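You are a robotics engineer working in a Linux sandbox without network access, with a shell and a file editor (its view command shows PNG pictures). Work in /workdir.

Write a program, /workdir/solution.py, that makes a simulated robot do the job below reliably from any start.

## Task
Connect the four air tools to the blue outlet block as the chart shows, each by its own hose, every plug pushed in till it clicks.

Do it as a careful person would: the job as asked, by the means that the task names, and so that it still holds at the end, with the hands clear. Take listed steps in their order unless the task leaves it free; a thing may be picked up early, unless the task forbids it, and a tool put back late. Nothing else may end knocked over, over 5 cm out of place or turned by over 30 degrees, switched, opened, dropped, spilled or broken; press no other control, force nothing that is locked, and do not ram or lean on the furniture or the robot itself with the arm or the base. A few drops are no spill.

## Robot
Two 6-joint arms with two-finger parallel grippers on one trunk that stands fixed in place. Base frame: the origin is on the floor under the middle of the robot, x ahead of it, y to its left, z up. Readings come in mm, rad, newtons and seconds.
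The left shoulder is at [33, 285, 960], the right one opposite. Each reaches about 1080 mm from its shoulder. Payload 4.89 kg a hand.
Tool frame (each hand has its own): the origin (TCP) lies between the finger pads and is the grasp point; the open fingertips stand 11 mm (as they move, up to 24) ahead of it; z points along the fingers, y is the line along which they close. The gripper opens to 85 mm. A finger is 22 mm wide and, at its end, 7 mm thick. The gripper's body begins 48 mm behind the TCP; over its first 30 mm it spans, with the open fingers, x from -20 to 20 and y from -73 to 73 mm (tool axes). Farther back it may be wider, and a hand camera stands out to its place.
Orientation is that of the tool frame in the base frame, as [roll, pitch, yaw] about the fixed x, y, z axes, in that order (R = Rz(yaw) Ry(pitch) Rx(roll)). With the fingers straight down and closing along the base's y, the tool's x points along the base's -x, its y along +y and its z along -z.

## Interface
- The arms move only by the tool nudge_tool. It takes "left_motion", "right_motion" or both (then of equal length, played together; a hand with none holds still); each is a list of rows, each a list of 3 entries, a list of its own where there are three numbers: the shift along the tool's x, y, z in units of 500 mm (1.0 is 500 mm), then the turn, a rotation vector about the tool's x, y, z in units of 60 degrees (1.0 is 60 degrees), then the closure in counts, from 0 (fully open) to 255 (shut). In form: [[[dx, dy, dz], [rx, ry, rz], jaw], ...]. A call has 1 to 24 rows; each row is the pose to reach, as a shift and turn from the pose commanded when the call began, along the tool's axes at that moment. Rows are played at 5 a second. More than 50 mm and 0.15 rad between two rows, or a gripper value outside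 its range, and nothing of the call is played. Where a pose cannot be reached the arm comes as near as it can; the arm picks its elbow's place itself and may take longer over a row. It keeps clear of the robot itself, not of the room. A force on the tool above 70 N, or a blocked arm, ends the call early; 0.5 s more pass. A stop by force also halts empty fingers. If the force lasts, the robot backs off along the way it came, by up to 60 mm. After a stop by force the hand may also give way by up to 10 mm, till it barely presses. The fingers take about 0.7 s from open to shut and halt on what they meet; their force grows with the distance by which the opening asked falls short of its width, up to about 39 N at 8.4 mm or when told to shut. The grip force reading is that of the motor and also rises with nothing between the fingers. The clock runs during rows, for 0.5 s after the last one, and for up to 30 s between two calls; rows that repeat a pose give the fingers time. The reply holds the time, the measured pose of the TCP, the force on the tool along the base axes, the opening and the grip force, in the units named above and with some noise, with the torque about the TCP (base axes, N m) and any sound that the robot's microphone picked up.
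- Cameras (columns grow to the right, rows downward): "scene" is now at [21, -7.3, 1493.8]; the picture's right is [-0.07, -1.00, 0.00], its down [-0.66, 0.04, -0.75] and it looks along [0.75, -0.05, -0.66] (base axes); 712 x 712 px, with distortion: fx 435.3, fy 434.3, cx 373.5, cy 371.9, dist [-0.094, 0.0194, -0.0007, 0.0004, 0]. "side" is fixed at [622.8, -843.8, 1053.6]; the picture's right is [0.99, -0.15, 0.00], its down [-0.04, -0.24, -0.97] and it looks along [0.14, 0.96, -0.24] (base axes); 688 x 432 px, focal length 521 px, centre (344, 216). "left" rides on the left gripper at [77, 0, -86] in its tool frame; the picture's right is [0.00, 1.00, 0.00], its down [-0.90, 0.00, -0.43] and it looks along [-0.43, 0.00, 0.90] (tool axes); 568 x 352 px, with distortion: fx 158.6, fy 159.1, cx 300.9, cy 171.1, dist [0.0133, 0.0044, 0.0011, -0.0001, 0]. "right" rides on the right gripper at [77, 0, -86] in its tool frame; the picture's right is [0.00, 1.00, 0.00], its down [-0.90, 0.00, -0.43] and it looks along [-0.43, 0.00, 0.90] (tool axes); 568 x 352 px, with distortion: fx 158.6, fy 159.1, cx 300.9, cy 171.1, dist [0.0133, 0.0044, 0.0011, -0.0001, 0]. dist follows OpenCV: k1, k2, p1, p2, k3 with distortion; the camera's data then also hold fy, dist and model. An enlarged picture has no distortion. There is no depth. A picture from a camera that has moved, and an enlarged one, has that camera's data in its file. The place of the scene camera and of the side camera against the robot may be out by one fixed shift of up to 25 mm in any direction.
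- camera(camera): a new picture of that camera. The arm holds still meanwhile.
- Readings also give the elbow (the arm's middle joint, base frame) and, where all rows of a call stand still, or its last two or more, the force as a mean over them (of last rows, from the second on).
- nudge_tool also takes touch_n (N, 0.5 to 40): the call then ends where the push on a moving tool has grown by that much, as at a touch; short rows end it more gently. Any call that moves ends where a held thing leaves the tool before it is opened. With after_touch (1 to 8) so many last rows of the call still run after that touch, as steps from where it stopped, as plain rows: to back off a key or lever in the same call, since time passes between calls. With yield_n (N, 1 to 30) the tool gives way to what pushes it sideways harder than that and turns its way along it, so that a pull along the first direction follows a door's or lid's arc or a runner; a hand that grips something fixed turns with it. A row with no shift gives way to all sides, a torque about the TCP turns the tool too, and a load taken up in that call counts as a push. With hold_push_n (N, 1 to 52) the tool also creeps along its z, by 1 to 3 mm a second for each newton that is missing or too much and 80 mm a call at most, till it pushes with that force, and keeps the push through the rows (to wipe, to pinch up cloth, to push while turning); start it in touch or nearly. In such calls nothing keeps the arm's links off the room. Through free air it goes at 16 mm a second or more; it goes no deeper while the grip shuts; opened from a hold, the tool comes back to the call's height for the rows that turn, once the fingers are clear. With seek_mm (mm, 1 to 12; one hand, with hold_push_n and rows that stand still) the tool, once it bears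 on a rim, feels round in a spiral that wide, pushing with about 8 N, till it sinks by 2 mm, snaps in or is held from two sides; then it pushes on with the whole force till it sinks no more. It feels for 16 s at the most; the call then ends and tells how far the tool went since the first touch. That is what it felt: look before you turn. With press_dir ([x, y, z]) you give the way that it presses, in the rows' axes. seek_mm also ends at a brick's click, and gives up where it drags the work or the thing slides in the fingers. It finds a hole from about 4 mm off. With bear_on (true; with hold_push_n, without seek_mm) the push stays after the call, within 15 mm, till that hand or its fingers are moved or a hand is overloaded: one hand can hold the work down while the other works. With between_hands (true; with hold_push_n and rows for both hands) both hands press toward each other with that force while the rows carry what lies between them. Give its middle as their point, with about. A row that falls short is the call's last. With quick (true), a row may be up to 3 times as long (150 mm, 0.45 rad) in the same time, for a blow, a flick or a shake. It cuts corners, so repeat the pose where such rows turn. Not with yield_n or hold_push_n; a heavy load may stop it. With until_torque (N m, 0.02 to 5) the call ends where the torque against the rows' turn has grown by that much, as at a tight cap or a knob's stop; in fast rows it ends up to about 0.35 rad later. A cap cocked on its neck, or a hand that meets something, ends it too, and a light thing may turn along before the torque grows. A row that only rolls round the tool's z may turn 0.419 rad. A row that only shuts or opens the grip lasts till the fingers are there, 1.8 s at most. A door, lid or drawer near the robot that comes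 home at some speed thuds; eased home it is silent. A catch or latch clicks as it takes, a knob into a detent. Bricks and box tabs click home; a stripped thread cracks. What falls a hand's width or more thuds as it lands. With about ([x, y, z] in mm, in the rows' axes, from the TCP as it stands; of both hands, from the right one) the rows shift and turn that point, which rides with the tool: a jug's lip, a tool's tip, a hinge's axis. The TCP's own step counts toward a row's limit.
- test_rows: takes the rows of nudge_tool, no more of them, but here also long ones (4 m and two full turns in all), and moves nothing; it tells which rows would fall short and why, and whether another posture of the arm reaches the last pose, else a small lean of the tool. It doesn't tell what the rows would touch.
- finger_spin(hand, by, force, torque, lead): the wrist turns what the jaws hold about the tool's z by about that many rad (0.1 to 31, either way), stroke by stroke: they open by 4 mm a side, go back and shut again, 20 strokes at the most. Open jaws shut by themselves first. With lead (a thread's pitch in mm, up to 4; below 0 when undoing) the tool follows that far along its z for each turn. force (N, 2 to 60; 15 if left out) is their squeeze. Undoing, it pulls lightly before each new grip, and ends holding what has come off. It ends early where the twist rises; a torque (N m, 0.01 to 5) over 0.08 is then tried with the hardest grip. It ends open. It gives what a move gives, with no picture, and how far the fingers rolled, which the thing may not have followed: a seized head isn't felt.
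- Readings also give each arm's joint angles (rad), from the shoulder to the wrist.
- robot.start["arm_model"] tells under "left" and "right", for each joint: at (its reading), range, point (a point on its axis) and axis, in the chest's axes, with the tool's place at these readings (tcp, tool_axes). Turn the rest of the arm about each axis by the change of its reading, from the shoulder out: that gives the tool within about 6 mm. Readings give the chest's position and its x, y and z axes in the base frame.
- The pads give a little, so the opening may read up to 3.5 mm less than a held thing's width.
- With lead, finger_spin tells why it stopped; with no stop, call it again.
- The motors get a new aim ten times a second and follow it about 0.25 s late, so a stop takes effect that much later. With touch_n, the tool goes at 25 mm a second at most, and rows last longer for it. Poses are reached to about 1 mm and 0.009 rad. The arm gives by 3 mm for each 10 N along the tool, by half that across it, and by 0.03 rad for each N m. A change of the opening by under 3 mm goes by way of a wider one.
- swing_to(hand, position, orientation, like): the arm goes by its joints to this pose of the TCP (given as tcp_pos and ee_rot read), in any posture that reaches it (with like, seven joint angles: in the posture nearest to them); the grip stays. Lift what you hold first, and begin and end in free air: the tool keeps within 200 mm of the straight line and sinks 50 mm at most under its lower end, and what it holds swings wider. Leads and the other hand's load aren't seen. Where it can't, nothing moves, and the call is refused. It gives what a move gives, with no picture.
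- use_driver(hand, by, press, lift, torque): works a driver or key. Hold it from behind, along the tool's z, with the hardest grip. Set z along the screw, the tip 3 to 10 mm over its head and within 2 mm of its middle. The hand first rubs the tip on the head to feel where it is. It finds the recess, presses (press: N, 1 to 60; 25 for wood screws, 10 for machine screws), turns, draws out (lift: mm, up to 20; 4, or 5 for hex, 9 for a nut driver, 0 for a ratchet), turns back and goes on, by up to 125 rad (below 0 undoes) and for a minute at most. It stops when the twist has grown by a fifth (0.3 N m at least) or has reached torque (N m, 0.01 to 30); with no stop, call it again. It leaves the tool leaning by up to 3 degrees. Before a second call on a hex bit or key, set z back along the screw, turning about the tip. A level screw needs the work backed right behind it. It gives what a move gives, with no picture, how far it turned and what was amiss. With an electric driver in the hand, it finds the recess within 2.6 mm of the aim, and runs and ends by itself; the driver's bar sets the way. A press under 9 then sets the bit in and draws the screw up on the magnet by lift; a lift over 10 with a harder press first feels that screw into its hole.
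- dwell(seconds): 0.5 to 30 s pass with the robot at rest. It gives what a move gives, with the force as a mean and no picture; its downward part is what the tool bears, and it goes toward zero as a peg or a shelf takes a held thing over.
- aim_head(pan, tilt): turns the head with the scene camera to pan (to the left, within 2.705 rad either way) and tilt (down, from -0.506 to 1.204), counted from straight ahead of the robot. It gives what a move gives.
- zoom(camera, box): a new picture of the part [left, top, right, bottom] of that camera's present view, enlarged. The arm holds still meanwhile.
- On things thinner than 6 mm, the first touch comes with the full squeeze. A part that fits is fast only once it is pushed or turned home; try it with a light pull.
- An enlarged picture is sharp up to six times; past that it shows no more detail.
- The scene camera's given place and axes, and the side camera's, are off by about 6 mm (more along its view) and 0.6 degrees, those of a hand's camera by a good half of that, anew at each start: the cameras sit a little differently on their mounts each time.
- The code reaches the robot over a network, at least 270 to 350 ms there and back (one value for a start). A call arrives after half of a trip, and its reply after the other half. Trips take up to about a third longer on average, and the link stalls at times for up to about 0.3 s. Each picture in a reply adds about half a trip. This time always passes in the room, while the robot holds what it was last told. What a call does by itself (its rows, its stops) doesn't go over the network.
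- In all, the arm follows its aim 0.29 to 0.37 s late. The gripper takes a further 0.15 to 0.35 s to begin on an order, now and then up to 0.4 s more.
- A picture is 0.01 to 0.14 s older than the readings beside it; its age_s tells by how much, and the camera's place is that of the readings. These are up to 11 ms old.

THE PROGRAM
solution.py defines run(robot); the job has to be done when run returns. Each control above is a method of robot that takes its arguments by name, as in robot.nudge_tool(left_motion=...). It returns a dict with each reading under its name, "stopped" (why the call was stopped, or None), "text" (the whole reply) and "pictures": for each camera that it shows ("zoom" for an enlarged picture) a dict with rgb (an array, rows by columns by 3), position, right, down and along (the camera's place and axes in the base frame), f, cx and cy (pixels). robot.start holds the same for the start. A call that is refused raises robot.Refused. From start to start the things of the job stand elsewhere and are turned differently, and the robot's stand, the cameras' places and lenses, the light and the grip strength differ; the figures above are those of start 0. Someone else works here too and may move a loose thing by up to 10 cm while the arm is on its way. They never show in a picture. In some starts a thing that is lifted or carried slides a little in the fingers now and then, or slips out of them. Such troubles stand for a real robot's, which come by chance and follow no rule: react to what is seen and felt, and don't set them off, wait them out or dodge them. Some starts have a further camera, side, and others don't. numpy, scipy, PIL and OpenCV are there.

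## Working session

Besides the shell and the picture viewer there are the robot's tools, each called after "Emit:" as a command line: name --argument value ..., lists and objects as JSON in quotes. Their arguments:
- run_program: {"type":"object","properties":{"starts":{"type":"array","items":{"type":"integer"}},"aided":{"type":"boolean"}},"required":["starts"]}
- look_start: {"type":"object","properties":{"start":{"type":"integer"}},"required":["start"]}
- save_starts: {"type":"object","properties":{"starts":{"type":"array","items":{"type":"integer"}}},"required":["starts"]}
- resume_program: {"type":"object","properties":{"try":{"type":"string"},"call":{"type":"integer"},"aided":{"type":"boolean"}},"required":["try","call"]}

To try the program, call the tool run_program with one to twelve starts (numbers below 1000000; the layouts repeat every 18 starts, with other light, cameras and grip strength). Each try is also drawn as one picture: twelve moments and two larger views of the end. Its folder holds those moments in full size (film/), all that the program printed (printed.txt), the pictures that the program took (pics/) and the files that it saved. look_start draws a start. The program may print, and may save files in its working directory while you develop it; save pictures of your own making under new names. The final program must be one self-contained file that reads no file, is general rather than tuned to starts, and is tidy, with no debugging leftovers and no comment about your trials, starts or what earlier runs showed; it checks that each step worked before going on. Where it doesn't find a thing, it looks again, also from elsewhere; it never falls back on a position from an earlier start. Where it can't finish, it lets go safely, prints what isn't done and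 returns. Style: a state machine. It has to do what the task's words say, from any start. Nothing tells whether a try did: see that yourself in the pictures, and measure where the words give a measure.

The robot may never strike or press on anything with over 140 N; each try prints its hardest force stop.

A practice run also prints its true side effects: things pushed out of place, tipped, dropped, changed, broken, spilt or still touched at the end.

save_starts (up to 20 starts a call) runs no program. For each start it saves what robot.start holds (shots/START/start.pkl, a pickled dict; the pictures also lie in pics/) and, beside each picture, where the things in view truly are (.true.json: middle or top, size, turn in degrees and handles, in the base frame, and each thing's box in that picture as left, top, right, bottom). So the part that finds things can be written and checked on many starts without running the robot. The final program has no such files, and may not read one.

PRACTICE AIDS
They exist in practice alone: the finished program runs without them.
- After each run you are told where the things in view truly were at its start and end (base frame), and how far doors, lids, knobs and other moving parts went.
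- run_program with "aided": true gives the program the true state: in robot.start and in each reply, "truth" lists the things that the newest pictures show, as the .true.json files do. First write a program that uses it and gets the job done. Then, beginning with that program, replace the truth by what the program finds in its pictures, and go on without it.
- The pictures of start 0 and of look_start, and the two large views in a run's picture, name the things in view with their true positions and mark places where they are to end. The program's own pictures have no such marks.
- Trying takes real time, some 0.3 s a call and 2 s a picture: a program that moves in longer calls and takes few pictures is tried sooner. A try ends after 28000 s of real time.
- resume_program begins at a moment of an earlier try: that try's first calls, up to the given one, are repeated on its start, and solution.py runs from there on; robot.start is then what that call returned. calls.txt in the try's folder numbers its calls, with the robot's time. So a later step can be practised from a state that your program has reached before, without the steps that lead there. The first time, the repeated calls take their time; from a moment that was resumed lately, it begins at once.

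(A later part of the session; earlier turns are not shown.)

Emit:
run_program --starts '[1020,1021,1022,1023,1024,1025,1026,1027,1028]'

```text
start 1020: the program ran to its end; ended at 512 s after 256 calls; force stops 0; side effects: none; picture: runs/029_start1020/film.png
truly, at the start (base frame, mm): yellow air hose middle [773.0, -7.0, 746.0]; yellow plug middle [743.0, 231.0, 747.0], turned 2.0 degrees; yellow plug middle [804.0, -244.0, 747.0], turned -174.0 degrees; blue air hose middle [661.0, 7.0, 747.0]; blue plug middle [636.0, 245.0, 747.0], turned 4.0 degrees; blue plug middle [696.0, -230.0, 747.0], turned -166.0 degrees; red air hose middle [791.0, 75.0, 743.0]; red plug middle [834.0, 310.0, 747.0], turned -59.0 degrees; red plug middle [744.0, -159.0, 747.0], turned -167.0 degrees; green air hose middle [676.0, -13.0, 743.0]; green plug middle [691.0, 225.0, 747.0], turned -176.0 degrees; green plug middle [653.0, -251.0, 747.0], turned 165.0 degrees
truly, at the end (base frame, mm): yellow air hose middle [729.0, 91.0, 760.0]; yellow plug middle [821.0, 220.0, 784.0], turned -86.0 degrees; yellow plug middle [821.0, -15.0, 784.0], turned 95.0 degrees; blue air hose middle [721.0, -28.0, 763.0]; blue plug middle [821.0, 35.0, 785.0], turned -92.0 degrees; blue plug middle [821.0, -165.0, 785.0], turned -90.0 degrees; red air hose middle [712.0, 191.0, 759.0]; red plug middle [821.0, 285.0, 784.0], turned 86.0 degrees; red plug middle [821.0, 85.0, 784.0], turned 94.0 degrees; green air hose middle [716.0, 45.0, 763.0]; green plug middle [821.0, 135.0, 785.0], turned -104.0 degrees; green plug middle [820.0, -100.0, 786.0], turned -57.0 degrees; clamp flange middle [798.0, -650.0, 861.0], turned -90.0 degrees; clogged brush middle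 [798.0, -650.0, 844.0], turned -90.0 degrees; scrap tray middle [838.0, -450.0, 755.0], turned -90.0 degrees
Couplers for each hose, counted from the left: {'yellow': [1, 5], 'blue': [4, 7], 'red': [0, 3], 'green': [2, 6]}
The blue hose has clicked into coupler 4.
The blue hose has clicked into coupler 7.
The green hose has clicked into coupler 2.
The red hose has clicked into coupler 0.
The red hose has clicked into coupler 3.
The green hose has clicked into coupler 6.
The yellow hose has clicked into coupler 1.
The yellow hose has clicked into coupler 5.
The yellow hose is connected.
The blue hose is connected.
The red hose is connected.
The green hose is connected.

start 1021: the program ran to its end; ended at 809 s after 388 calls; force stops 0; side effects: none; picture: runs/029_start1021/film.png
truly, at the start (base frame, mm): yellow air hose middle [810.0, -67.0, 743.0]; yellow plug middle [809.0, 173.0, 747.0], turned 28.0 degrees; yellow plug middle [810.0, -307.0, 747.0], turned 57.0 degrees; blue air hose middle [652.0, -56.0, 743.0]; blue plug middle [643.0, 183.0, 747.0], turned 32.0 degrees; blue plug middle [661.0, -296.0, 747.0], turned 106.0 degrees; red air hose middle [778.0, 88.0, 743.0]; red plug middle [764.0, 327.0, 747.0], turned 122.0 degrees; red plug middle [793.0, -151.0, 747.0], turned 128.0 degrees; green air hose middle [697.0, -63.0, 743.0]; green plug middle [690.0, 177.0, 747.0], turned 147.0 degrees; green plug middle [703.0, -302.0, 747.0], turned 137.0 degrees; scrap tray middle [838.0, -500.0, 755.0], turned -90.0 degrees; clamp flange middle [798.0, -700.0, 861.0], turned -90.0 degrees; clogged brush middle [798.0, -700.0, 844.0], turned -90.0 degrees
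truly, at the end (base frame, mm): yellow air hose middle [726.0, 36.0, 762.0]; yellow plug middle [820.0, 170.0, 784.0], turned -95.0 degrees; yellow plug middle [821.0, -65.0, 785.0], turned 52.0 degrees; blue air hose middle [732.0, -64.0, 764.0]; blue plug middle [820.0, -14.0, 785.0], turned -75.0 degrees; blue plug middle [820.0, -215.0, 785.0], turned 163.0 degrees; red air hose middle [712.0, 150.0, 760.0]; red plug middle [821.0, 236.0, 785.0], turned -82.0 degrees; red plug middle [821.0, 35.0, 785.0], turned -89.0 degrees; green air hose middle [708.0, -35.0, 760.0]; green plug middle [821.0, 85.0, 785.0], turned -40.0 degrees; green plug middle [820.0, -150.0, 784.0], turned -151.0 degrees; clamp flange middle [798.0, -700.0, 861.0], turned -90.0 degrees; clogged brush middle [798.0, -700.0, 844.0], turned -90.0 degrees; scrap tray middle [838.0, -500.0, 755.0], turned -90.0 degrees
Couplers for each hose, counted from the left: {'yellow': [1, 5], 'blue': [4, 7], 'red': [0, 3], 'green': [2, 6]}
The blue hose has clicked into coupler 4.
The blue hose has clicked into coupler 7.
The green hose has clicked into coupler 2.
The yellow hose has clicked into coupler 5.
The yellow hose: the plug has shifted in the fingers.
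The yellow hose: the plug isn't quite home.
The yellow hose: the plug isn't quite home.
The yellow hose has clicked into coupler 1.
The red hose has clicked into coupler 0.
The green hose has clicked into coupler 6.
The red hose: the fingers landed on something.
The red hose has clicked into coupler 3.
The yellow hose is connected.
The blue hose is connected.
The red hose is connected.
The green hose is connected.

start 1022: the program ran to its end; ended at 499 s after 254 calls; force stops 0; side effects: none; picture: runs/029_start1022/film.png
truly, at the start (base frame, mm): yellow air hose middle [808.0, -35.0, 743.0]; yellow plug middle [775.0, 202.0, 747.0], turned 36.0 degrees; yellow plug middle [842.0, -272.0, 747.0], turned 65.0 degrees; blue air hose middle [747.0, 39.0, 743.0]; blue plug middle [755.0, 279.0, 747.0], turned 28.0 degrees; blue plug middle [740.0, -200.0, 747.0], turned 102.0 degrees; red air hose middle [854.0, 56.0, 743.0]; red plug middle [869.0, 295.0, 747.0], turned 115.0 degrees; red plug middle [839.0, -183.0, 747.0], turned 121.0 degrees; green air hose middle [709.0, 40.0, 743.0]; green plug middle [722.0, 280.0, 747.0], turned 143.0 degrees; green plug middle [697.0, -199.0, 747.0], turned 133.0 degrees
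truly, at the end (base frame, mm): yellow air hose middle [790.0, 136.0, 766.0]; yellow plug middle [871.0, 270.0, 785.0], turned 115.0 degrees; yellow plug middle [870.0, 36.0, 785.0], turned -6.0 degrees; blue air hose middle [776.0, 30.0, 766.0]; blue plug middle [871.0, 85.0, 785.0], turned -67.0 degrees; blue plug middle [871.0, -115.0, 784.0], turned 138.0 degrees; red air hose middle [765.0, 207.0, 762.0]; red plug middle [871.0, 335.0, 784.0], turned 14.0 degrees; red plug middle [871.0, 134.0, 785.0], turned -121.0 degrees; green air hose middle [758.0, 66.0, 762.0]; green plug middle [871.0, 185.0, 785.0], turned -28.0 degrees; green plug middle [871.0, -50.0, 784.0], turned 148.0 degrees; clamp flange middle [848.0, -600.0, 861.0], turned -90.0 degrees; clogged brush middle [848.0, -600.0, 844.0], turned -90.0 degrees
Couplers for each hose, counted from the left: {'yellow': [1, 5], 'blue': [4, 7], 'red': [0, 3], 'green': [2, 6]}
The blue hose has clicked into coupler 4.
The blue hose has clicked into coupler 7.
The red hose has clicked into coupler 0.
The green hose has clicked into coupler 2.
The yellow hose has clicked into coupler 5.
The red hose has clicked into coupler 3.
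The green hose has clicked into coupler 6.
The yellow hose has clicked into coupler 1.
The yellow hose is connected.
The blue hose is connected.
The red hose is connected.
The green hose is connected.

start 1023: the program ran to its end; ended at 678 s after 319 calls; force stops 0; side effects: none; picture: runs/029_start1023/film.png
truly, at the start (base frame, mm): yellow air hose middle [750.0, -26.0, 744.0]; yellow plug middle [771.0, 213.0, 748.0], turned -98.0 degrees; yellow plug middle [735.0, -265.0, 747.0], turned 73.0 degrees; blue air hose middle [639.0, -76.0, 743.0]; blue plug middle [585.0, 156.0, 747.0], turned 11.0 degrees; blue plug middle [698.0, -308.0, 747.0], turned 15.0 degrees; red air hose middle [762.0, 107.0, 743.0]; red plug middle [762.0, 346.0, 747.0], turned -113.0 degrees; red plug middle [762.0, -133.0, 747.0], turned -127.0 degrees; green air hose middle [644.0, 59.0, 748.0]; green plug middle [624.0, 298.0, 747.0], turned -173.0 degrees; green plug middle [655.0, -181.0, 747.0], turned -1.0 degrees; scrap tray middle [788.0, -450.0, 755.0], turned -90.0 degrees; clamp flange middle [748.0, -650.0, 861.0], turned -90.0 degrees
truly, at the end (base frame, mm): yellow air hose middle [662.0, 105.0, 762.0]; yellow plug middle [771.0, 220.0, 785.0], turned -89.0 degrees; yellow plug middle [770.0, -15.0, 784.0], turned -156.0 degrees; blue air hose middle [659.0, -45.0, 763.0]; blue plug middle [771.0, 35.0, 784.0], turned 45.0 degrees; blue plug middle [770.0, -165.0, 784.0], turned -132.0 degrees; red air hose middle [667.0, 154.0, 761.0]; red plug middle [771.0, 285.0, 784.0], turned -42.0 degrees; red plug middle [770.0, 84.0, 785.0], turned 92.0 degrees; green air hose middle [659.0, 19.0, 765.0]; green plug middle [771.0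, 135.0, 784.0], turned 91.0 degrees; green plug middle [770.0, -100.0, 784.0], turned 88.0 degrees; clamp flange middle [748.0, -650.0, 861.0], turned -90.0 degrees; clogged brush middle [748.0, -650.0, 844.0], turned -90.0 degrees; scrap tray middle [788.0, -450.0, 755.0], turned -90.0 degrees
Couplers for each hose, counted from the left: {'yellow': [1, 5], 'blue': [4, 7], 'red': [0, 3], 'green': [2, 6]}
The green hose has clicked into coupler 2.
The blue hose has clicked into coupler 4.
The yellow hose has clicked into coupler 5.
The blue hose has clicked into coupler 7.
The red hose has clicked into coupler 0.
The red hose has clicked into coupler 3.
The green hose has clicked into coupler 6.
The yellow hose has clicked into coupler 1.
The yellow hose is connected.
The blue hose is connected.
The red hose is connected.
The green hose is connected.

start 1024: the program ran to its end; ended at 586 s after 289 calls; force stops 0; side effects: none; picture: runs/029_start1024/film.png
truly, at the start (base frame, mm): yellow air hose middle [766.0, 139.0, 743.0]; yellow plug middle [766.0, 378.0, 747.0], turned 91.0 degrees; yellow plug middle [770.0, -101.0, 747.0], turned 4.0 degrees; blue air hose middle [695.0, 106.0, 746.0]; blue plug middle [697.0, 344.0, 747.0], turned 177.0 degrees; blue plug middle [757.0, -120.0, 747.0], turned 27.0 degrees; red air hose middle [866.0, 121.0, 743.0]; red plug middle [865.0, 361.0, 747.0], turned 118.0 degrees; red plug middle [867.0, -119.0, 747.0], turned 125.0 degrees; green air hose middle [711.0, 16.0, 746.0]; green plug middle [743.0, 254.0, 747.0], turned 173.0 degrees; green plug middle [692.0, -222.0, 747.0], turned -3.0 degrees
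truly, at the end (base frame, mm): yellow air hose middle [763.0, 124.0, 764.0]; yellow plug middle [870.0, 220.0, 784.0], turned 5.0 degrees; yellow plug middle [870.0, -14.0, 786.0], turned -50.0 degrees; blue air hose middle [770.0, -27.0, 767.0]; blue plug middle [871.0, 35.0, 785.0], turned 87.0 degrees; blue plug middle [871.0, -165.0, 784.0], turned 93.0 degrees; red air hose middle [758.0, 183.0, 759.0]; red plug middle [871.0, 285.0, 784.0], turned 71.0 degrees; red plug middle [870.0, 85.0, 784.0], turned 123.0 degrees; green air hose middle [759.0, 16.0, 762.0]; green plug middle [871.0, 135.0, 785.0], turned 89.0 degrees; green plug middle [870.0, -100.0, 784.0], turned 91.0 degrees; clamp flange middle [848.0, -650.0, 861.0], turned -90.0 degrees; clogged brush middle [848.0, -650.0, 844.0], turned -90.0 degrees
Couplers for each hose, counted from the left: {'yellow': [1, 5], 'blue': [4, 7], 'red': [0, 3], 'green': [2, 6]}
The blue hose has clicked into coupler 4.
The blue hose: the plug slipped out.
The blue hose has clicked into coupler 7.
The yellow hose has clicked into coupler 5.
The green hose has clicked into coupler 6.
The yellow hose has clicked into coupler 1.
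The green hose has clicked into coupler 2.
The red hose has clicked into coupler 3.
The red hose has clicked into coupler 0.
The yellow hose is connected.
The blue hose is connected.
The red hose is connected.
The green hose is connected.

start 1025: the program ran to its end; ended at 510 s after 247 calls; force stops 0; side effects: none; picture: runs/029_start1025/film.png
truly, at the start (base frame, mm): yellow air hose middle [840.0, -103.0, 746.0]; yellow plug middle [842.0, 137.0, 747.0], turned -1.0 degrees; yellow plug middle [833.0, -343.0, 747.0], turned 179.0 degrees; blue air hose middle [692.0, -94.0, 743.0]; blue plug middle [685.0, 146.0, 747.0], turned 31.0 degrees; blue plug middle [700.0, -333.0, 747.0], turned 105.0 degrees; red air hose middle [816.0, 55.0, 746.0]; red plug middle [774.0, 290.0, 747.0], turned -159.0 degrees; red plug middle [865.0, -179.0, 747.0], turned -73.0 degrees; green air hose middle [778.0, 39.0, 743.0]; green plug middle [837.0, 271.0, 747.0], turned 159.0 degrees; green plug middle [727.0, -194.0, 747.0], turned 177.0 degrees
truly, at the end (base frame, mm): yellow air hose middle [791.0, -9.0, 771.0]; yellow plug middle [871.0, 120.0, 785.0], turned -89.0 degrees; yellow plug middle [870.0, -114.0, 785.0], turned -94.0 degrees; blue air hose middle [784.0, -110.0, 772.0]; blue plug middle [871.0, -65.0, 785.0], turned -46.0 degrees; blue plug middle [870.0, -264.0, 785.0], turned -140.0 degrees; red air hose middle [761.0, 65.0, 761.0]; red plug middle [870.0, 185.0, 784.0], turned -22.0 degrees; red plug middle [871.0, -15.0, 785.0], turned -89.0 degrees; green air hose middle [758.0, -82.0, 760.0]; green plug middle [871.0, 35.0, 784.0], turned 9.0 degrees; green plug middle [871.0, -200.0, 784.0], turned -129.0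 degrees
Couplers for each hose, counted from the left: {'yellow': [1, 5], 'blue': [4, 7], 'red': [0, 3], 'green': [2, 6]}
The blue hose has clicked into coupler 4.
The blue hose has clicked into coupler 7.
The yellow hose has clicked into coupler 5.
The green hose has clicked into coupler 2.
The red hose has clicked into coupler 0.
The yellow hose has clicked into coupler 1.
The red hose has clicked into coupler 3.
The green hose has clicked into coupler 6.
The yellow hose is connected.
The blue hose is connected.
The red hose is connected.
The green hose is connected.

start 1026: the program ran to its end; ended at 538 s after 274 calls; force stops 0; side effects: none; picture: runs/029_start1026/film.png
truly, at the start (base frame, mm): yellow air hose middle [849.0, -77.0, 743.0]; yellow plug middle [812.0, 159.0, 747.0], turned 72.0 degrees; yellow plug middle [865.0, -316.0, 747.0], turned 56.0 degrees; blue air hose middle [711.0, -135.0, 743.0]; blue plug middle [696.0, 105.0, 747.0], turned 33.0 degrees; blue plug middle [727.0, -374.0, 747.0], turned 107.0 degrees; red air hose middle [861.0, 81.0, 743.0]; red plug middle [834.0, 320.0, 747.0], turned 107.0 degrees; red plug middle [889.0, -157.0, 747.0], turned 114.0 degrees; green air hose middle [788.0, -8.0, 743.0]; green plug middle [729.0, 224.0, 747.0], turned 159.0 degrees; green plug middle [848.0, -241.0, 747.0], turned 143.0 degrees
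truly, at the end (base frame, mm): yellow air hose middle [764.0, 0.0, 765.0]; yellow plug middle [871.0, 120.0, 784.0], turned 31.0 degrees; yellow plug middle [870.0, -115.0, 786.0], turned 85.0 degrees; blue air hose middle [759.0, -141.0, 768.0]; blue plug middle [871.0, -65.0, 784.0], turned -89.0 degrees; blue plug middle [871.0, -265.0, 785.0], turned -91.0 degrees; red air hose middle [765.0, 59.0, 761.0]; red plug middle [871.0, 185.0, 784.0], turned -47.0 degrees; red plug middle [870.0, -16.0, 784.0], turned 96.0 degrees; green air hose middle [763.0, -60.0, 760.0]; green plug middle [871.0, 35.0, 784.0], turned 19.0 degrees; green plug middle [870.0, -200.0, 784.0], turned 94.0 degrees
Couplers for each hose, counted from the left: {'yellow': [1, 5], 'blue': [4, 7], 'red': [0, 3], 'green': [2, 6]}
The yellow hose has clicked into coupler 5.
The yellow hose has clicked into coupler 1.
The red hose has clicked into coupler 0.
The blue hose has clicked into coupler 4.
The blue hose has clicked into coupler 7.
The green hose has clicked into coupler 2.
The green hose has clicked into coupler 6.
The red hose has clicked into coupler 3.
The yellow hose is connected.
The blue hose is connected.
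The red hose is connected.
The green hose is connected.

start 1027: the program ran to its end; ended at 525 s after 257 calls; force stops 0; side effects: none; picture: runs/029_start1027/film.png
truly, at the start (base frame, mm): yellow air hose middle [685.0, 102.0, 743.0]; yellow plug middle [680.0, 342.0, 747.0], turned 29.0 degrees; yellow plug middle [690.0, -137.0, 747.0], turned 58.0 degrees; blue air hose middle [608.0, -71.0, 743.0]; blue plug middle [595.0, 168.0, 747.0], turned 53.0 degrees; blue plug middle [622.0, -311.0, 747.0], turned 86.0 degrees; red air hose middle [779.0, 134.0, 743.0]; red plug middle [803.0, 372.0, 747.0], turned 112.0 degrees; red plug middle [755.0, -105.0, 747.0], turned 119.0 degrees; green air hose middle [635.0, 149.0, 743.0]; green plug middle [642.0, 389.0, 747.0], turned 129.0 degrees; green plug middle [628.0, -90.0, 747.0], turned 126.0 degrees
truly, at the end (base frame, mm): yellow air hose middle [659.0, 56.0, 759.0]; yellow plug middle [771.0, 170.0, 785.0], turned -28.0 degrees; yellow plug middle [771.0, -65.0, 784.0], turned -160.0 degrees; blue air hose middle [670.0, -83.0, 763.0]; blue plug middle [771.0, -14.0, 785.0], turned -75.0 degrees; blue plug middle [770.0, -215.0, 784.0], turned 151.0 degrees; red air hose middle [701.0, 133.0, 758.0]; red plug middle [771.0, 235.0, 784.0], turned -90.0 degrees; red plug middle [770.0, 34.0, 785.0], turned 92.0 degrees; green air hose middle [658.0, -34.0, 760.0]; green plug middle [771.0, 85.0, 784.0], turned 51.0 degrees; green plug middle [771.0, -150.0, 784.0], turned 179.0 degrees; clamp flange middle [748.0, -700.0, 861.0], turned -90.0 degrees; clogged brush middle [748.0, -700.0, 844.0], turned -90.0 degrees; scrap tray middle [788.0, -500.0, 755.0],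 turned -90.0 degrees
Couplers for each hose, counted from the left: {'yellow': [1, 5], 'blue': [4, 7], 'red': [0, 3], 'green': [2, 6]}
The blue hose has clicked into coupler 4.
The blue hose has clicked into coupler 7.
The red hose has clicked into coupler 3.
The yellow hose has clicked into coupler 5.
The green hose has clicked into coupler 2.
The yellow hose has clicked into coupler 1.
The red hose has clicked into coupler 0.
The green hose has clicked into coupler 6.
The yellow hose is connected.
The blue hose is connected.
The red hose is connected.
The green hose is connected.

start 1028: the program ran to its end; ended at 488 s after 259 calls; force stops 0; side effects: none; picture: runs/029_start1028/film.png
truly, at the start (base frame, mm): yellow air hose middle [806.0, 91.0, 748.0]; yellow plug middle [786.0, 330.0, 747.0], turned -175.0 degrees; yellow plug middle [856.0, -142.0, 747.0], turned 16.0 degrees; blue air hose middle [764.0, 129.0, 743.0]; blue plug middle [842.0, 354.0, 747.0], turned -61.0 degrees; blue plug middle [711.0, -104.0, 747.0], turned -45.0 degrees; red air hose middle [845.0, 67.0, 747.0]; red plug middle [888.0, 303.0, 747.0], turned 169.0 degrees; red plug middle [810.0, -171.0, 747.0], turned -11.0 degrees; green air hose middle [708.0, -50.0, 743.0]; green plug middle [733.0, 188.0, 747.0], turned 139.0 degrees; green plug middle [683.0, -289.0, 747.0], turned 129.0 degrees
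truly, at the end (base frame, mm): yellow air hose middle [758.0, 50.0, 764.0]; yellow plug middle [871.0, 170.0, 785.0], turned 14.0 degrees; yellow plug middle [871.0, -65.0, 784.0], turned 94.0 degrees; blue air hose middle [756.0, -101.0, 760.0]; blue plug middle [870.0, -15.0, 784.0], turned 82.0 degrees; blue plug middle [871.0, -215.0, 785.0], turned 127.0 degrees; red air hose middle [755.0, 137.0, 759.0]; red plug middle [871.0, 235.0, 784.0], turned -22.0 degrees; red plug middle [870.0, 35.0, 784.0], turned 96.0 degrees; green air hose middle [758.0, -38.0, 762.0]; green plug middle [871.0, 85.0, 784.0], turned -87.0 degrees; green plug middle [870.0, -150.0, 784.0], turned 153.0 degrees; clamp flange middle [848.0, -700.0, 861.0], turned -90.0 degrees; clogged brush middle [848.0, -700.0, 844.0], turned -90.0 degrees
Couplers for each hose, counted from the left: {'yellow': [1, 5], 'blue': [4, 7], 'red': [0, 3], 'green': [2, 6]}
The red hose: the plug isn't quite home.
The red hose has clicked into coupler 3.
The yellow hose has clicked into coupler 5.
The green hose has clicked into coupler 6.
The blue hose has clicked into coupler 4.
The yellow hose has clicked into coupler 1.
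The green hose has clicked into coupler 2.
The blue hose has clicked into coupler 7.
The red hose has clicked into coupler 0.
The yellow hose is connected.
The blue hose is connected.
The red hose is connected.
The green hose is connected.
```

Emit:
run_program --starts '[1029,1030,1031,1032,1033,1034,1035,1036,1037]'

```text
start 1029: the program ran to its end; ended at 729 s after 351 calls; force stops 0; side effects: none; picture: runs/030_start1029/film.png
truly, at the start (base frame, mm): yellow air hose middle [748.0, -201.0, 744.0]; yellow plug middle [687.0, 30.0, 747.0], turned -164.0 degrees; yellow plug middle [801.0, -435.0, 747.0], turned 16.0 degrees; blue air hose middle [601.0, -171.0, 743.0]; blue plug middle [596.0, 68.0, 747.0], turned 31.0 degrees; blue plug middle [607.0, -411.0, 747.0], turned 105.0 degrees; red air hose middle [781.0, 72.0, 748.0]; red plug middle [846.0, 302.0, 747.0], turned 160.0 degrees; red plug middle [718.0, -159.0, 748.0], turned -26.0 degrees; green air hose middle [735.0, -133.0, 743.0]; green plug middle [745.0, 104.0, 747.0], turned 171.0 degrees; green plug middle [697.0, -369.0, 747.0], turned -176.0 degrees
truly, at the end (base frame, mm): yellow air hose middle [681.0, -82.0, 765.0]; yellow plug middle [770.0, 69.0, 785.0], turned 93.0 degrees; yellow plug middle [771.0, -165.0, 785.0], turned -60.0 degrees; blue air hose middle [668.0, -179.0, 764.0]; blue plug middle [771.0, -115.0, 785.0], turned -51.0 degrees; blue plug middle [770.0, -315.0, 785.0], turned -127.0 degrees; red air hose middle [656.0, 53.0, 765.0]; red plug middle [771.0, 135.0, 785.0], turned 88.0 degrees; red plug middle [771.0, -65.0, 784.0], turned 105.0 degrees; green air hose middle [662.0, -113.0, 761.0]; green plug middle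 [770.0, -15.0, 784.0], turned 84.0 degrees; green plug middle [770.0, -250.0, 785.0], turned -111.0 degrees; scrap tray middle [788.0, -600.0, 755.0], turned -90.0 degrees
Couplers for each hose, counted from the left: {'yellow': [1, 5], 'blue': [4, 7], 'red': [0, 3], 'green': [2, 6]}
The blue hose has clicked into coupler 4.
The blue hose has clicked into coupler 7.
The red hose has clicked into coupler 0.
The yellow hose has clicked into coupler 5.
The green hose has clicked into coupler 2.
The yellow hose has clicked into coupler 1.
The green hose has clicked into coupler 6.
The red hose: the fingers didn't close on it alone.
The red hose: the plug isn't quite home.
The red hose has clicked into coupler 3.
The yellow hose is connected.
The blue hose is connected.
The red hose is connected.
The green hose is connected.

start 1030: the program ran to its end; ended at 483 s after 240 calls; force stops 0; side effects: none; picture: runs/030_start1030/film.png
truly, at the start (base frame, mm): yellow air hose middle [667.0, -78.0, 745.0]; yellow plug middle [643.0, 159.0, 748.0], turned -75.0 degrees; yellow plug middle [653.0, -316.0, 747.0], turned 169.0 degrees; blue air hose middle [636.0, 5.0, 743.0]; blue plug middle [682.0, 241.0, 747.0], turned 69.0 degrees; blue plug middle [599.0, -232.0, 747.0], turned 89.0 degrees; red air hose middle [752.0, 25.0, 743.0]; red plug middle [784.0, 263.0, 747.0], turned 77.0 degrees; red plug middle [735.0, -214.0, 747.0], turned 115.0 degrees; green air hose middle [689.0, -49.0, 744.0]; green plug middle [604.0, 172.0, 747.0], turned -68.0 degrees; green plug middle [722.0, -283.0, 747.0], turned -8.0 degrees; scrap tray middle [788.0, -550.0, 755.0], turned -90.0 degrees
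truly, at the end (base frame, mm): yellow air hose middle [668.0, -3.0, 769.0]; yellow plug middle [771.0, 120.0, 785.0], turned 67.0 degrees; yellow plug middle [770.0, -115.0, 785.0], turned -117.0 degrees; blue air hose middle [675.0, -115.0, 771.0]; blue plug middle [770.0, -64.0, 785.0], turned 63.0 degrees; blue plug middle [771.0, -265.0, 785.0], turned -111.0 degrees; red air hose middle [658.0, 68.0, 760.0]; red plug middle [771.0, 185.0, 784.0], turned 22.0 degrees; red plug middle [770.0, -15.0, 784.0], turned 95.0 degrees; green air hose middle [660.0, -99.0, 763.0]; green plug middle [771.0, 35.0, 785.0], turned 71.0 degrees; green plug middle [771.0, -200.0, 785.0], turned -92.0 degrees; clamp flange middle [748.0, -750.0, 861.0], turned -90.0 degrees; scrap tray middle [788.0, -550.0, 755.0], turned -90.0 degrees; clogged brush middle [748.0, -750.0, 844.0], turned -90.0 degrees
Couplers for each hose, counted from the left: {'yellow': [1, 5], 'blue': [4, 7], 'red': [0, 3], 'green': [2, 6]}
The green hose has clicked into coupler 2.
The yellow hose has clicked into coupler 5.
The red hose has clicked into coupler 3.
The green hose has clicked into coupler 6.
The blue hose has clicked into coupler 4.
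The yellow hose has clicked into coupler 1.
The blue hose has clicked into coupler 7.
The red hose has clicked into coupler 0.
The yellow hose is connected.
The blue hose is connected.
The red hose is connected.
The green hose is connected.

start 1031: the program ran to its end; ended at 595 s after 289 calls; force stops 0; side effects: none; picture: runs/030_start1031/film.png
truly, at the start (base frame, mm): yellow air hose middle [788.0, 164.0, 744.0]; yellow plug middle [726.0, 395.0, 747.0], turned 170.0 degrees; yellow plug middle [877.0, -57.0, 748.0], turned -56.0 degrees; blue air hose middle [701.0, 54.0, 743.0]; blue plug middle [705.0, 294.0, 747.0], turned 30.0 degrees; blue plug middle [697.0, -186.0, 747.0], turned 101.0 degrees; red air hose middle [839.0, 11.0, 743.0]; red plug middle [840.0, 250.0, 747.0], turned -154.0 degrees; red plug middle [845.0, -228.0, 747.0], turned -154.0 degrees; green air hose middle [733.0, -13.0, 743.0]; green plug middle [753.0, 226.0, 747.0], turned 121.0 degrees; green plug middle [712.0, -252.0, 747.0], turned 120.0 degrees
truly, at the end (base frame, mm): yellow air hose middle [758.0, 106.0, 762.0]; yellow plug middle [871.0, 220.0, 784.0], turned -5.0 degrees; yellow plug middle [871.0, -15.0, 784.0], turned -129.0 degrees; blue air hose middle [755.0, -66.0, 761.0]; blue plug middle [871.0, 35.0, 785.0], turned 20.0 degrees; blue plug middle [871.0, -165.0, 784.0], turned -136.0 degrees; red air hose middle [755.0, 179.0, 760.0]; red plug middle [871.0, 285.0, 785.0], turned -47.0 degrees; red plug middle [870.0, 85.0, 784.0], turned 168.0 degrees; green air hose middle [758.0, 16.0, 762.0]; green plug middle [871.0, 135.0, 785.0], turned -27.0 degrees; green plug middle [871.0, -100.0, 784.0], turned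 -155.0 degrees; clamp flange middle [848.0, -650.0, 861.0], turned -90.0 degrees; clogged brush middle [848.0, -650.0, 844.0], turned -90.0 degrees
Couplers for each hose, counted from the left: {'yellow': [1, 5], 'blue': [4, 7], 'red': [0, 3], 'green': [2, 6]}
The red hose has clicked into coupler 3.
The green hose has clicked into coupler 6.
The blue hose has clicked into coupler 4.
The blue hose has clicked into coupler 7.
The red hose has clicked into coupler 0.
The yellow hose has clicked into coupler 5.
The yellow hose has clicked into coupler 1.
The green hose has clicked into coupler 2.
The yellow hose is connected.
The blue hose is connected.
The red hose is connected.
The green hose is connected.

start 1032: the program ran to its end; ended at 507 s after 261 calls; force stops 0; side effects: none; picture: runs/030_start1032/film.png
truly, at the start (base frame, mm): yellow air hose middle [820.0, -155.0, 743.0]; yellow plug middle [809.0, 84.0, 747.0], turned 31.0 degrees; yellow plug middle [830.0, -395.0, 747.0], turned 59.0 degrees; blue air hose middle [664.0, -121.0, 743.0]; blue plug middle [653.0, 118.0, 747.0], turned 32.0 degrees; blue plug middle [676.0, -361.0, 747.0], turned 106.0 degrees; red air hose middle [750.0, 47.0, 743.0]; red plug middle [750.0, 287.0, 747.0], turned 118.0 degrees; red plug middle [752.0, -193.0, 747.0], turned 125.0 degrees; green air hose middle [694.0, 33.0, 743.0]; green plug middle [705.0, 273.0, 747.0], turned 143.0 degrees; green plug middle [683.0, -206.0, 747.0], turned 133.0 degrees; scrap tray middle [838.0, -550.0, 755.0], turned -90.0 degrees
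truly, at the end (base frame, mm): yellow air hose middle [708.0, -5.0, 761.0]; yellow plug middle [821.0, 120.0, 784.0], turned 22.0 degrees; yellow plug middle [821.0, -115.0, 785.0], turned -118.0 degrees; blue air hose middle [720.0, -128.0, 763.0]; blue plug middle [821.0, -65.0, 785.0], turned 61.0 degrees; blue plug middle [821.0, -265.0, 785.0], turned -128.0 degrees; red air hose middle [707.0, 76.0, 763.0]; red plug middle [821.0, 185.0, 785.0], turned -6.0 degrees; red plug middle [821.0, -15.0, 785.0], turned -116.0 degrees; green air hose middle [707.0, -82.0, 764.0]; green plug middle [821.0, 35.0, 784.0], turned -26.0 degrees; green plug middle [821.0, -200.0, 784.0], turned -131.0 degrees; clamp flange middle [798.0, -750.0, 861.0], turned -90.0 degrees; clogged brush middle [798.0, -750.0, 844.0], turned -90.0 degrees; scrap tray middle [838.0, -550.0, 755.0], turned -90.0 degrees
Couplers for each hose, counted from the left: {'yellow': [1, 5], 'blue': [4, 7], 'red': [0, 3], 'green': [2, 6]}
The green hose has clicked into coupler 2.
The blue hose has clicked into coupler 4.
The blue hose has clicked into coupler 7.
The red hose has clicked into coupler 3.
The yellow hose has clicked into coupler 5.
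The green hose has clicked into coupler 6.
The red hose has clicked into coupler 0.
The yellow hose has clicked into coupler 1.
The yellow hose is connected.
The blue hose is connected.
The red hose is connected.
The green hose is connected.

start 1033: the program ran to its end; ended at 631 s after 310 calls; force stops 0; side effects: none; picture: runs/030_start1033/film.png
truly, at the start (base frame, mm): yellow air hose middle [783.0, -81.0, 744.0]; yellow plug middle [818.0, 155.0, 747.0], turned -99.0 degrees; yellow plug middle [758.0, -319.0, 747.0], turned 177.0 degrees; blue air hose middle [704.0, -6.0, 744.0]; blue plug middle [653.0, 227.0, 747.0], turned 13.0 degrees; blue plug middle [751.0, -240.0, 747.0], turned -170.0 degrees; red air hose middle [763.0, 169.0, 743.0]; red plug middle [698.0, 398.0, 747.0], turned -7.0 degrees; red plug middle [834.0, -60.0, 747.0], turned -110.0 degrees; green air hose middle [720.0, 95.0, 744.0]; green plug middle [761.0, 331.0, 747.0], turned -104.0 degrees; green plug middle [696.0, -144.0, 747.0], turned 16.0 degrees
truly, at the end (base frame, mm): yellow air hose middle [709.0, 110.0, 762.0]; yellow plug middle [821.0, 220.0, 784.0], turned 86.0 degrees; yellow plug middle [821.0, -15.0, 784.0], turned -151.0 degrees; blue air hose middle [713.0, -38.0, 764.0]; blue plug middle [821.0, 35.0, 785.0], turned 85.0 degrees; blue plug middle [821.0, -165.0, 785.0], turned 92.0 degrees; red air hose middle [712.0, 160.0, 761.0]; red plug middle [821.0, 285.0, 784.0], turned 48.0 degrees; red plug middle [821.0, 85.0, 784.0], turned -156.0 degrees; green air hose middle [708.0, 18.0, 763.0]; green plug middle [821.0, 135.0, 785.0], turned -56.0 degrees; green plug middle [821.0, -100.0, 784.0], turned -93.0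 degrees; clamp flange middle [798.0, -650.0, 861.0], turned -90.0 degrees; clogged brush middle [798.0, -650.0, 844.0], turned -90.0 degrees; scrap tray middle [838.0, -450.0, 755.0], turned -90.0 degrees
Couplers for each hose, counted from the left: {'yellow': [1, 5], 'blue': [4, 7], 'red': [0, 3], 'green': [2, 6]}
The yellow hose has clicked into coupler 5.
The blue hose has clicked into coupler 7.
The blue hose has clicked into coupler 4.
The green hose has clicked into coupler 2.
The yellow hose: the plug isn't quite home.
The yellow hose has clicked into coupler 1.
The red hose has clicked into coupler 0.
The red hose has clicked into coupler 3.
The green hose has clicked into coupler 6.
The yellow hose is connected.
The blue hose is connected.
The red hose is connected.
The green hose is connected.

start 1034: the program ran to its end; ended at 602 s after 294 calls; force stops 0; side effects: none; picture: runs/030_start1034/film.png
truly, at the start (base frame, mm): yellow air hose middle [760.0, 2.0, 744.0]; yellow plug middle [738.0, 240.0, 747.0], turned 174.0 degrees; yellow plug middle [782.0, -236.0, 747.0], turned -4.0 degrees; blue air hose middle [722.0, 163.0, 743.0]; blue plug middle [728.0, 402.0, 747.0], turned -13.0 degrees; blue plug middle [752.0, -70.0, 748.0], turned -68.0 degrees; red air hose middle [758.0, 43.0, 743.0]; red plug middle [776.0, 281.0, 747.0], turned -154.0 degrees; red plug middle [737.0, -195.0, 747.0], turned 175.0 degrees; green air hose middle [627.0, 87.0, 743.0]; green plug middle [613.0, 327.0, 747.0], turned 149.0 degrees; green plug middle [641.0, -152.0, 747.0], turned 139.0 degrees; scrap tray middle [788.0, -450.0, 755.0], turned -90.0 degrees
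truly, at the end (base frame, mm): yellow air hose middle [664.0, 125.0, 761.0]; yellow plug middle [770.0, 220.0, 784.0], turned 85.0 degrees; yellow plug middle [771.0, -15.0, 785.0], turned 122.0 degrees; blue air hose middle [657.0, -48.0, 764.0]; blue plug middle [771.0, 35.0, 784.0], turned 52.0 degrees; blue plug middle [771.0, -165.0, 785.0], turned 114.0 degrees; red air hose middle [670.0, 160.0, 762.0]; red plug middle [771.0, 285.0, 784.0], turned -91.0 degrees; red plug middle [770.0, 85.0, 785.0], turned 53.0 degrees; green air hose middle [658.0, 14.0, 760.0]; green plug middle [770.0, 135.0, 784.0], turned -7.0 degrees; green plug middle [770.0, -100.0, 784.0], turned 150.0 degrees; clamp flange middle [748.0, -650.0, 861.0], turned -90.0 degrees; clogged brush middle [748.0, -650.0, 844.0], turned -90.0 degrees; scrap tray middle [788.0, -450.0, 755.0], turned -90.0 degrees
Couplers for each hose, counted from the left: {'yellow': [1, 5], 'blue': [4, 7], 'red': [0, 3], 'green': [2, 6]}
The yellow hose has clicked into coupler 5.
The blue hose has clicked into coupler 4.
The green hose has clicked into coupler 2.
The yellow hose has clicked into coupler 1.
The red hose has clicked into coupler 3.
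The green hose has clicked into coupler 6.
The red hose has clicked into coupler 0.
The blue hose has clicked into coupler 7.
The yellow hose is connected.
The blue hose is connected.
The red hose is connected.
The green hose is connected.

start 1035: the program ran to its end; ended at 494 s after 256 calls; force stops 0; side effects: none; picture: runs/030_start1035/film.png
truly, at the start (base frame, mm): yellow air hose middle [784.0, -83.0, 743.0]; yellow plug middle [800.0, 156.0, 747.0], turned 25.0 degrees; yellow plug middle [768.0, -322.0, 747.0], turned 55.0 degrees; blue air hose middle [646.0, 66.0, 743.0]; blue plug middle [645.0, 306.0, 747.0], turned 30.0 degrees; blue plug middle [647.0, -174.0, 747.0], turned 104.0 degrees; red air hose middle [744.0, 27.0, 743.0]; red plug middle [724.0, 263.0, 747.0], turned -9.0 degrees; red plug middle [753.0, -210.0, 747.0], turned -147.0 degrees; green air hose middle [711.0, -66.0, 744.0]; green plug middle [754.0, 166.0, 748.0], turned -112.0 degrees; green plug middle [709.0, -304.0, 747.0], turned 0.0 degrees
truly, at the end (base frame, mm): yellow air hose middle [723.0, 31.0, 762.0]; yellow plug middle [821.0, 170.0, 784.0], turned 179.0 degrees; yellow plug middle [820.0, -66.0, 785.0], turned 51.0 degrees; blue air hose middle [725.0, -71.0, 760.0]; blue plug middle [820.0, -15.0, 784.0], turned -42.0 degrees; blue plug middle [820.0, -214.0, 785.0], turned 120.0 degrees; red air hose middle [706.0, 129.0, 758.0]; red plug middle [821.0, 235.0, 784.0], turned 33.0 degrees; red plug middle [820.0, 35.0, 784.0], turned 145.0 degrees; green air hose middle [708.0, -34.0, 761.0]; green plug middle [821.0, 85.0, 785.0], turned -79.0 degrees; green plug middle [820.0, -150.0, 784.0], turned 161.0 degrees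; clamp flange middle [798.0, -700.0, 861.0], turned -90.0 degrees; clogged brush middle [798.0, -700.0, 844.0], turned -90.0 degrees; scrap tray middle [838.0, -500.0, 755.0], turned -90.0 degrees
Couplers for each hose, counted from the left: {'yellow': [1, 5], 'blue': [4, 7], 'red': [0, 3], 'green': [2, 6]}
The blue hose has clicked into coupler 4.
The blue hose has clicked into coupler 7.
The green hose has clicked into coupler 2.
The yellow hose has clicked into coupler 5.
The yellow hose has clicked into coupler 1.
The red hose has clicked into coupler 3.
The red hose has clicked into coupler 0.
The green hose has clicked into coupler 6.
The yellow hose is connected.
The blue hose is connected.
The red hose is connected.
The green hose is connected.

start 1036: the program ran to its end; ended at 599 s after 305 calls; force stops 0; side effects: none; picture: runs/030_start1036/film.png
truly, at the start (base frame, mm): yellow air hose middle [749.0, -79.0, 744.0]; yellow plug middle [698.0, 152.0, 747.0], turned -71.0 degrees; yellow plug middle [805.0, -310.0, 747.0], turned -11.0 degrees; blue air hose middle [755.0, 24.0, 744.0]; blue plug middle [719.0, 259.0, 747.0], turned 177.0 degrees; blue plug middle [813.0, -207.0, 747.0], turned 12.0 degrees; red air hose middle [736.0, -92.0, 748.0]; red plug middle [761.0, 147.0, 747.0], turned -9.0 degrees; red plug middle [707.0, -330.0, 747.0], turned 174.0 degrees; green air hose middle [729.0, 54.0, 743.0]; green plug middle [777.0, 288.0, 747.0], turned -139.0 degrees; green plug middle [688.0, -181.0, 747.0], turned 157.0 degrees
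truly, at the end (base frame, mm): yellow air hose middle [708.0, 2.0, 761.0]; yellow plug middle [821.0, 120.0, 785.0], turned -4.0 degrees; yellow plug middle [821.0, -115.0, 785.0], turned -160.0 degrees; blue air hose middle [721.0, -135.0, 762.0]; blue plug middle [821.0, -65.0, 785.0], turned -24.0 degrees; blue plug middle [821.0, -265.0, 784.0], turned -91.0 degrees; red air hose middle [710.0, 66.0, 781.0]; red plug middle [821.0, 185.0, 784.0], turned -101.0 degrees; red plug middle [820.0, -15.0, 784.0], turned -93.0 degrees; green air hose middle [709.0, -74.0, 762.0]; green plug middle [821.0, 35.0, 785.0], turned 68.0 degrees; green plug middle [821.0, -200.0, 784.0], turned -142.0 degrees; clamp flange middle [798.0, -750.0, 861.0], turned -90.0 degrees; scrap tray middle [838.0, -550.0, 755.0], turned -90.0 degrees; clogged brush middle [798.0, -750.0, 844.0], turned -90.0 degrees
Couplers for each hose, counted from the left: {'yellow': [1, 5], 'blue': [4, 7], 'red': [0, 3], 'green': [2, 6]}
The red hose has clicked into coupler 3.
The yellow hose has clicked into coupler 5.
The blue hose has clicked into coupler 4.
The yellow hose has clicked into coupler 1.
The green hose has clicked into coupler 2.
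The red hose has clicked into coupler 0.
The green hose has clicked into coupler 6.
The red hose has clicked into coupler 3.
The blue hose has clicked into coupler 7.
The yellow hose is connected.
The blue hose is connected.
The red hose is connected.
The green hose is connected.

start 1037: the program ran to its end; ended at 480 s after 246 calls; force stops 0; side effects: none; picture: runs/030_start1037/film.png
truly, at the start (base frame, mm): yellow air hose middle [702.0, 192.0, 743.0]; yellow plug middle [718.0, 431.0, 747.0], turned 64.0 degrees; yellow plug middle [703.0, -47.0, 747.0], turned 115.0 degrees; blue air hose middle [667.0, -5.0, 743.0]; blue plug middle [661.0, 235.0, 747.0], turned 35.0 degrees; blue plug middle [673.0, -244.0, 747.0], turned 102.0 degrees; red air hose middle [719.0, 82.0, 744.0]; red plug middle [660.0, 312.0, 747.0], turned -65.0 degrees; red plug middle [744.0, -155.0, 747.0], turned 10.0 degrees; green air hose middle [615.0, 142.0, 743.0]; green plug middle [604.0, 382.0, 747.0], turned 149.0 degrees; green plug middle [627.0, -97.0, 747.0], turned 139.0 degrees; scrap tray middle [788.0, -400.0, 755.0], turned -90.0 degrees
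truly, at the end (base frame, mm): yellow air hose middle [659.0, 157.0, 759.0]; yellow plug middle [771.0, 270.0, 784.0], turned 33.0 degrees; yellow plug middle [771.0, 35.0, 784.0], turned 95.0 degrees; blue air hose middle [659.0, 4.0, 763.0]; blue plug middle [771.0, 85.0, 785.0], turned 55.0 degrees; blue plug middle [771.0, -115.0, 785.0], turned -159.0 degrees; red air hose middle [665.0, 202.0, 763.0]; red plug middle [771.0, 335.0, 784.0], turned 37.0 degrees; red plug middle [771.0, 135.0, 784.0], turned 95.0 degrees; green air hose middle [669.0, 41.0, 764.0]; green plug middle [771.0, 185.0, 785.0], turned 52.0 degrees; green plug middle [771.0, -50.0, 785.0], turned -160.0 degrees; clamp flange middle [748.0, -600.0, 861.0], turned -90.0 degrees; clogged brush middle [748.0, -600.0, 844.0], turned -90.0 degrees; scrap tray middle [788.0, -400.0, 755.0], turned -90.0 degrees
Couplers for each hose, counted from the left: {'yellow': [1, 5], 'blue': [4, 7], 'red': [0, 3], 'green': [2, 6]}
The green hose has clicked into coupler 2.
The red hose has clicked into coupler 3.
The green hose has clicked into coupler 6.
The red hose has clicked into coupler 0.
The blue hose has clicked into coupler 4.
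The blue hose: the plug slipped out.
The blue hose has clicked into coupler 7.
The yellow hose has clicked into coupler 5.
The yellow hose has clicked into coupler 1.
The yellow hose is connected.
The blue hose is connected.
The red hose is connected.
The green hose is connected.
```

```bash
cd /workdir; cmp solution.py runs/030_start1036/solution.py && echo same; cd runs/030_start1036; python -c "
from PIL import Image
import glob
z=sorted(glob.glob('pics/*_zoom.png'),key=lambda p:int(p.split('/')[1].split('_')[0]))
ims=[Image.open(z[4]).convert('RGB').resize((704,704)),Image.open(z[-2]).convert('RGB').rotate(180),Image.open(z[-1]).convert('RGB').rotate(180),Image.open(sorted(glob.glob('film/*.png'))[-1]).convert('RGB')]
m=Image.new('RGB',(704+568+704,704)); m.paste(ims[0],(0,0)); m.paste(ims[1],(704,0)); m.paste(ims[2],(704,352)); m.paste(ims[3].resize((704,704)),(1272,0)); m.save('/workdir/dev/b.png')"; cd ..; grep -hE "slipped|shifted|landed|close on|quite home|NOT|Refused|caught" 029_*/printed.txt 030_*/printed.txt | sed 's/The [a-z]* hose: //' | sort | uniq -c
```

```text
same
      1 the fingers didn't close on it alone.
      1 the fingers landed on something.
      1 the plug has shifted in the fingers.
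      5 the plug isn't quite home.
      2 the plug slipped out.
```

View /workdir/dev/b.png

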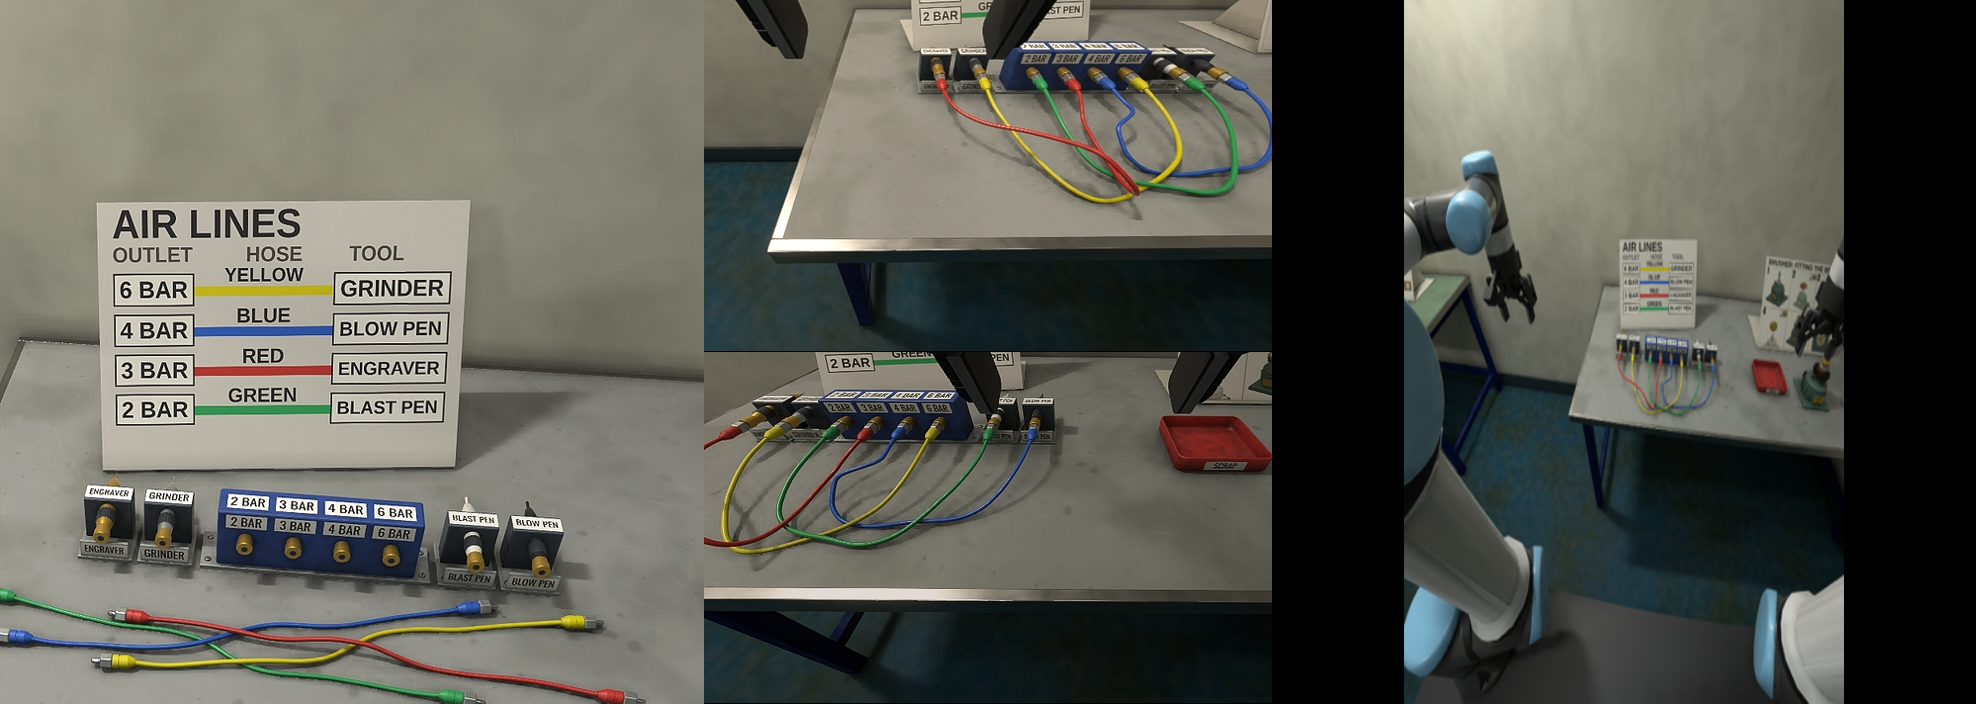

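```bash
cd /workdir && cmp solution.py old/final_029.py && echo identical && wc -l solution.py && python3 -m py_compile solution.py && echo compiles && grep -nE "open\(|pickle|imwrite|imread|truth|np\.load|np\.save" solution.py | head
```

```text
identical
1782 solution.py
compiles
```

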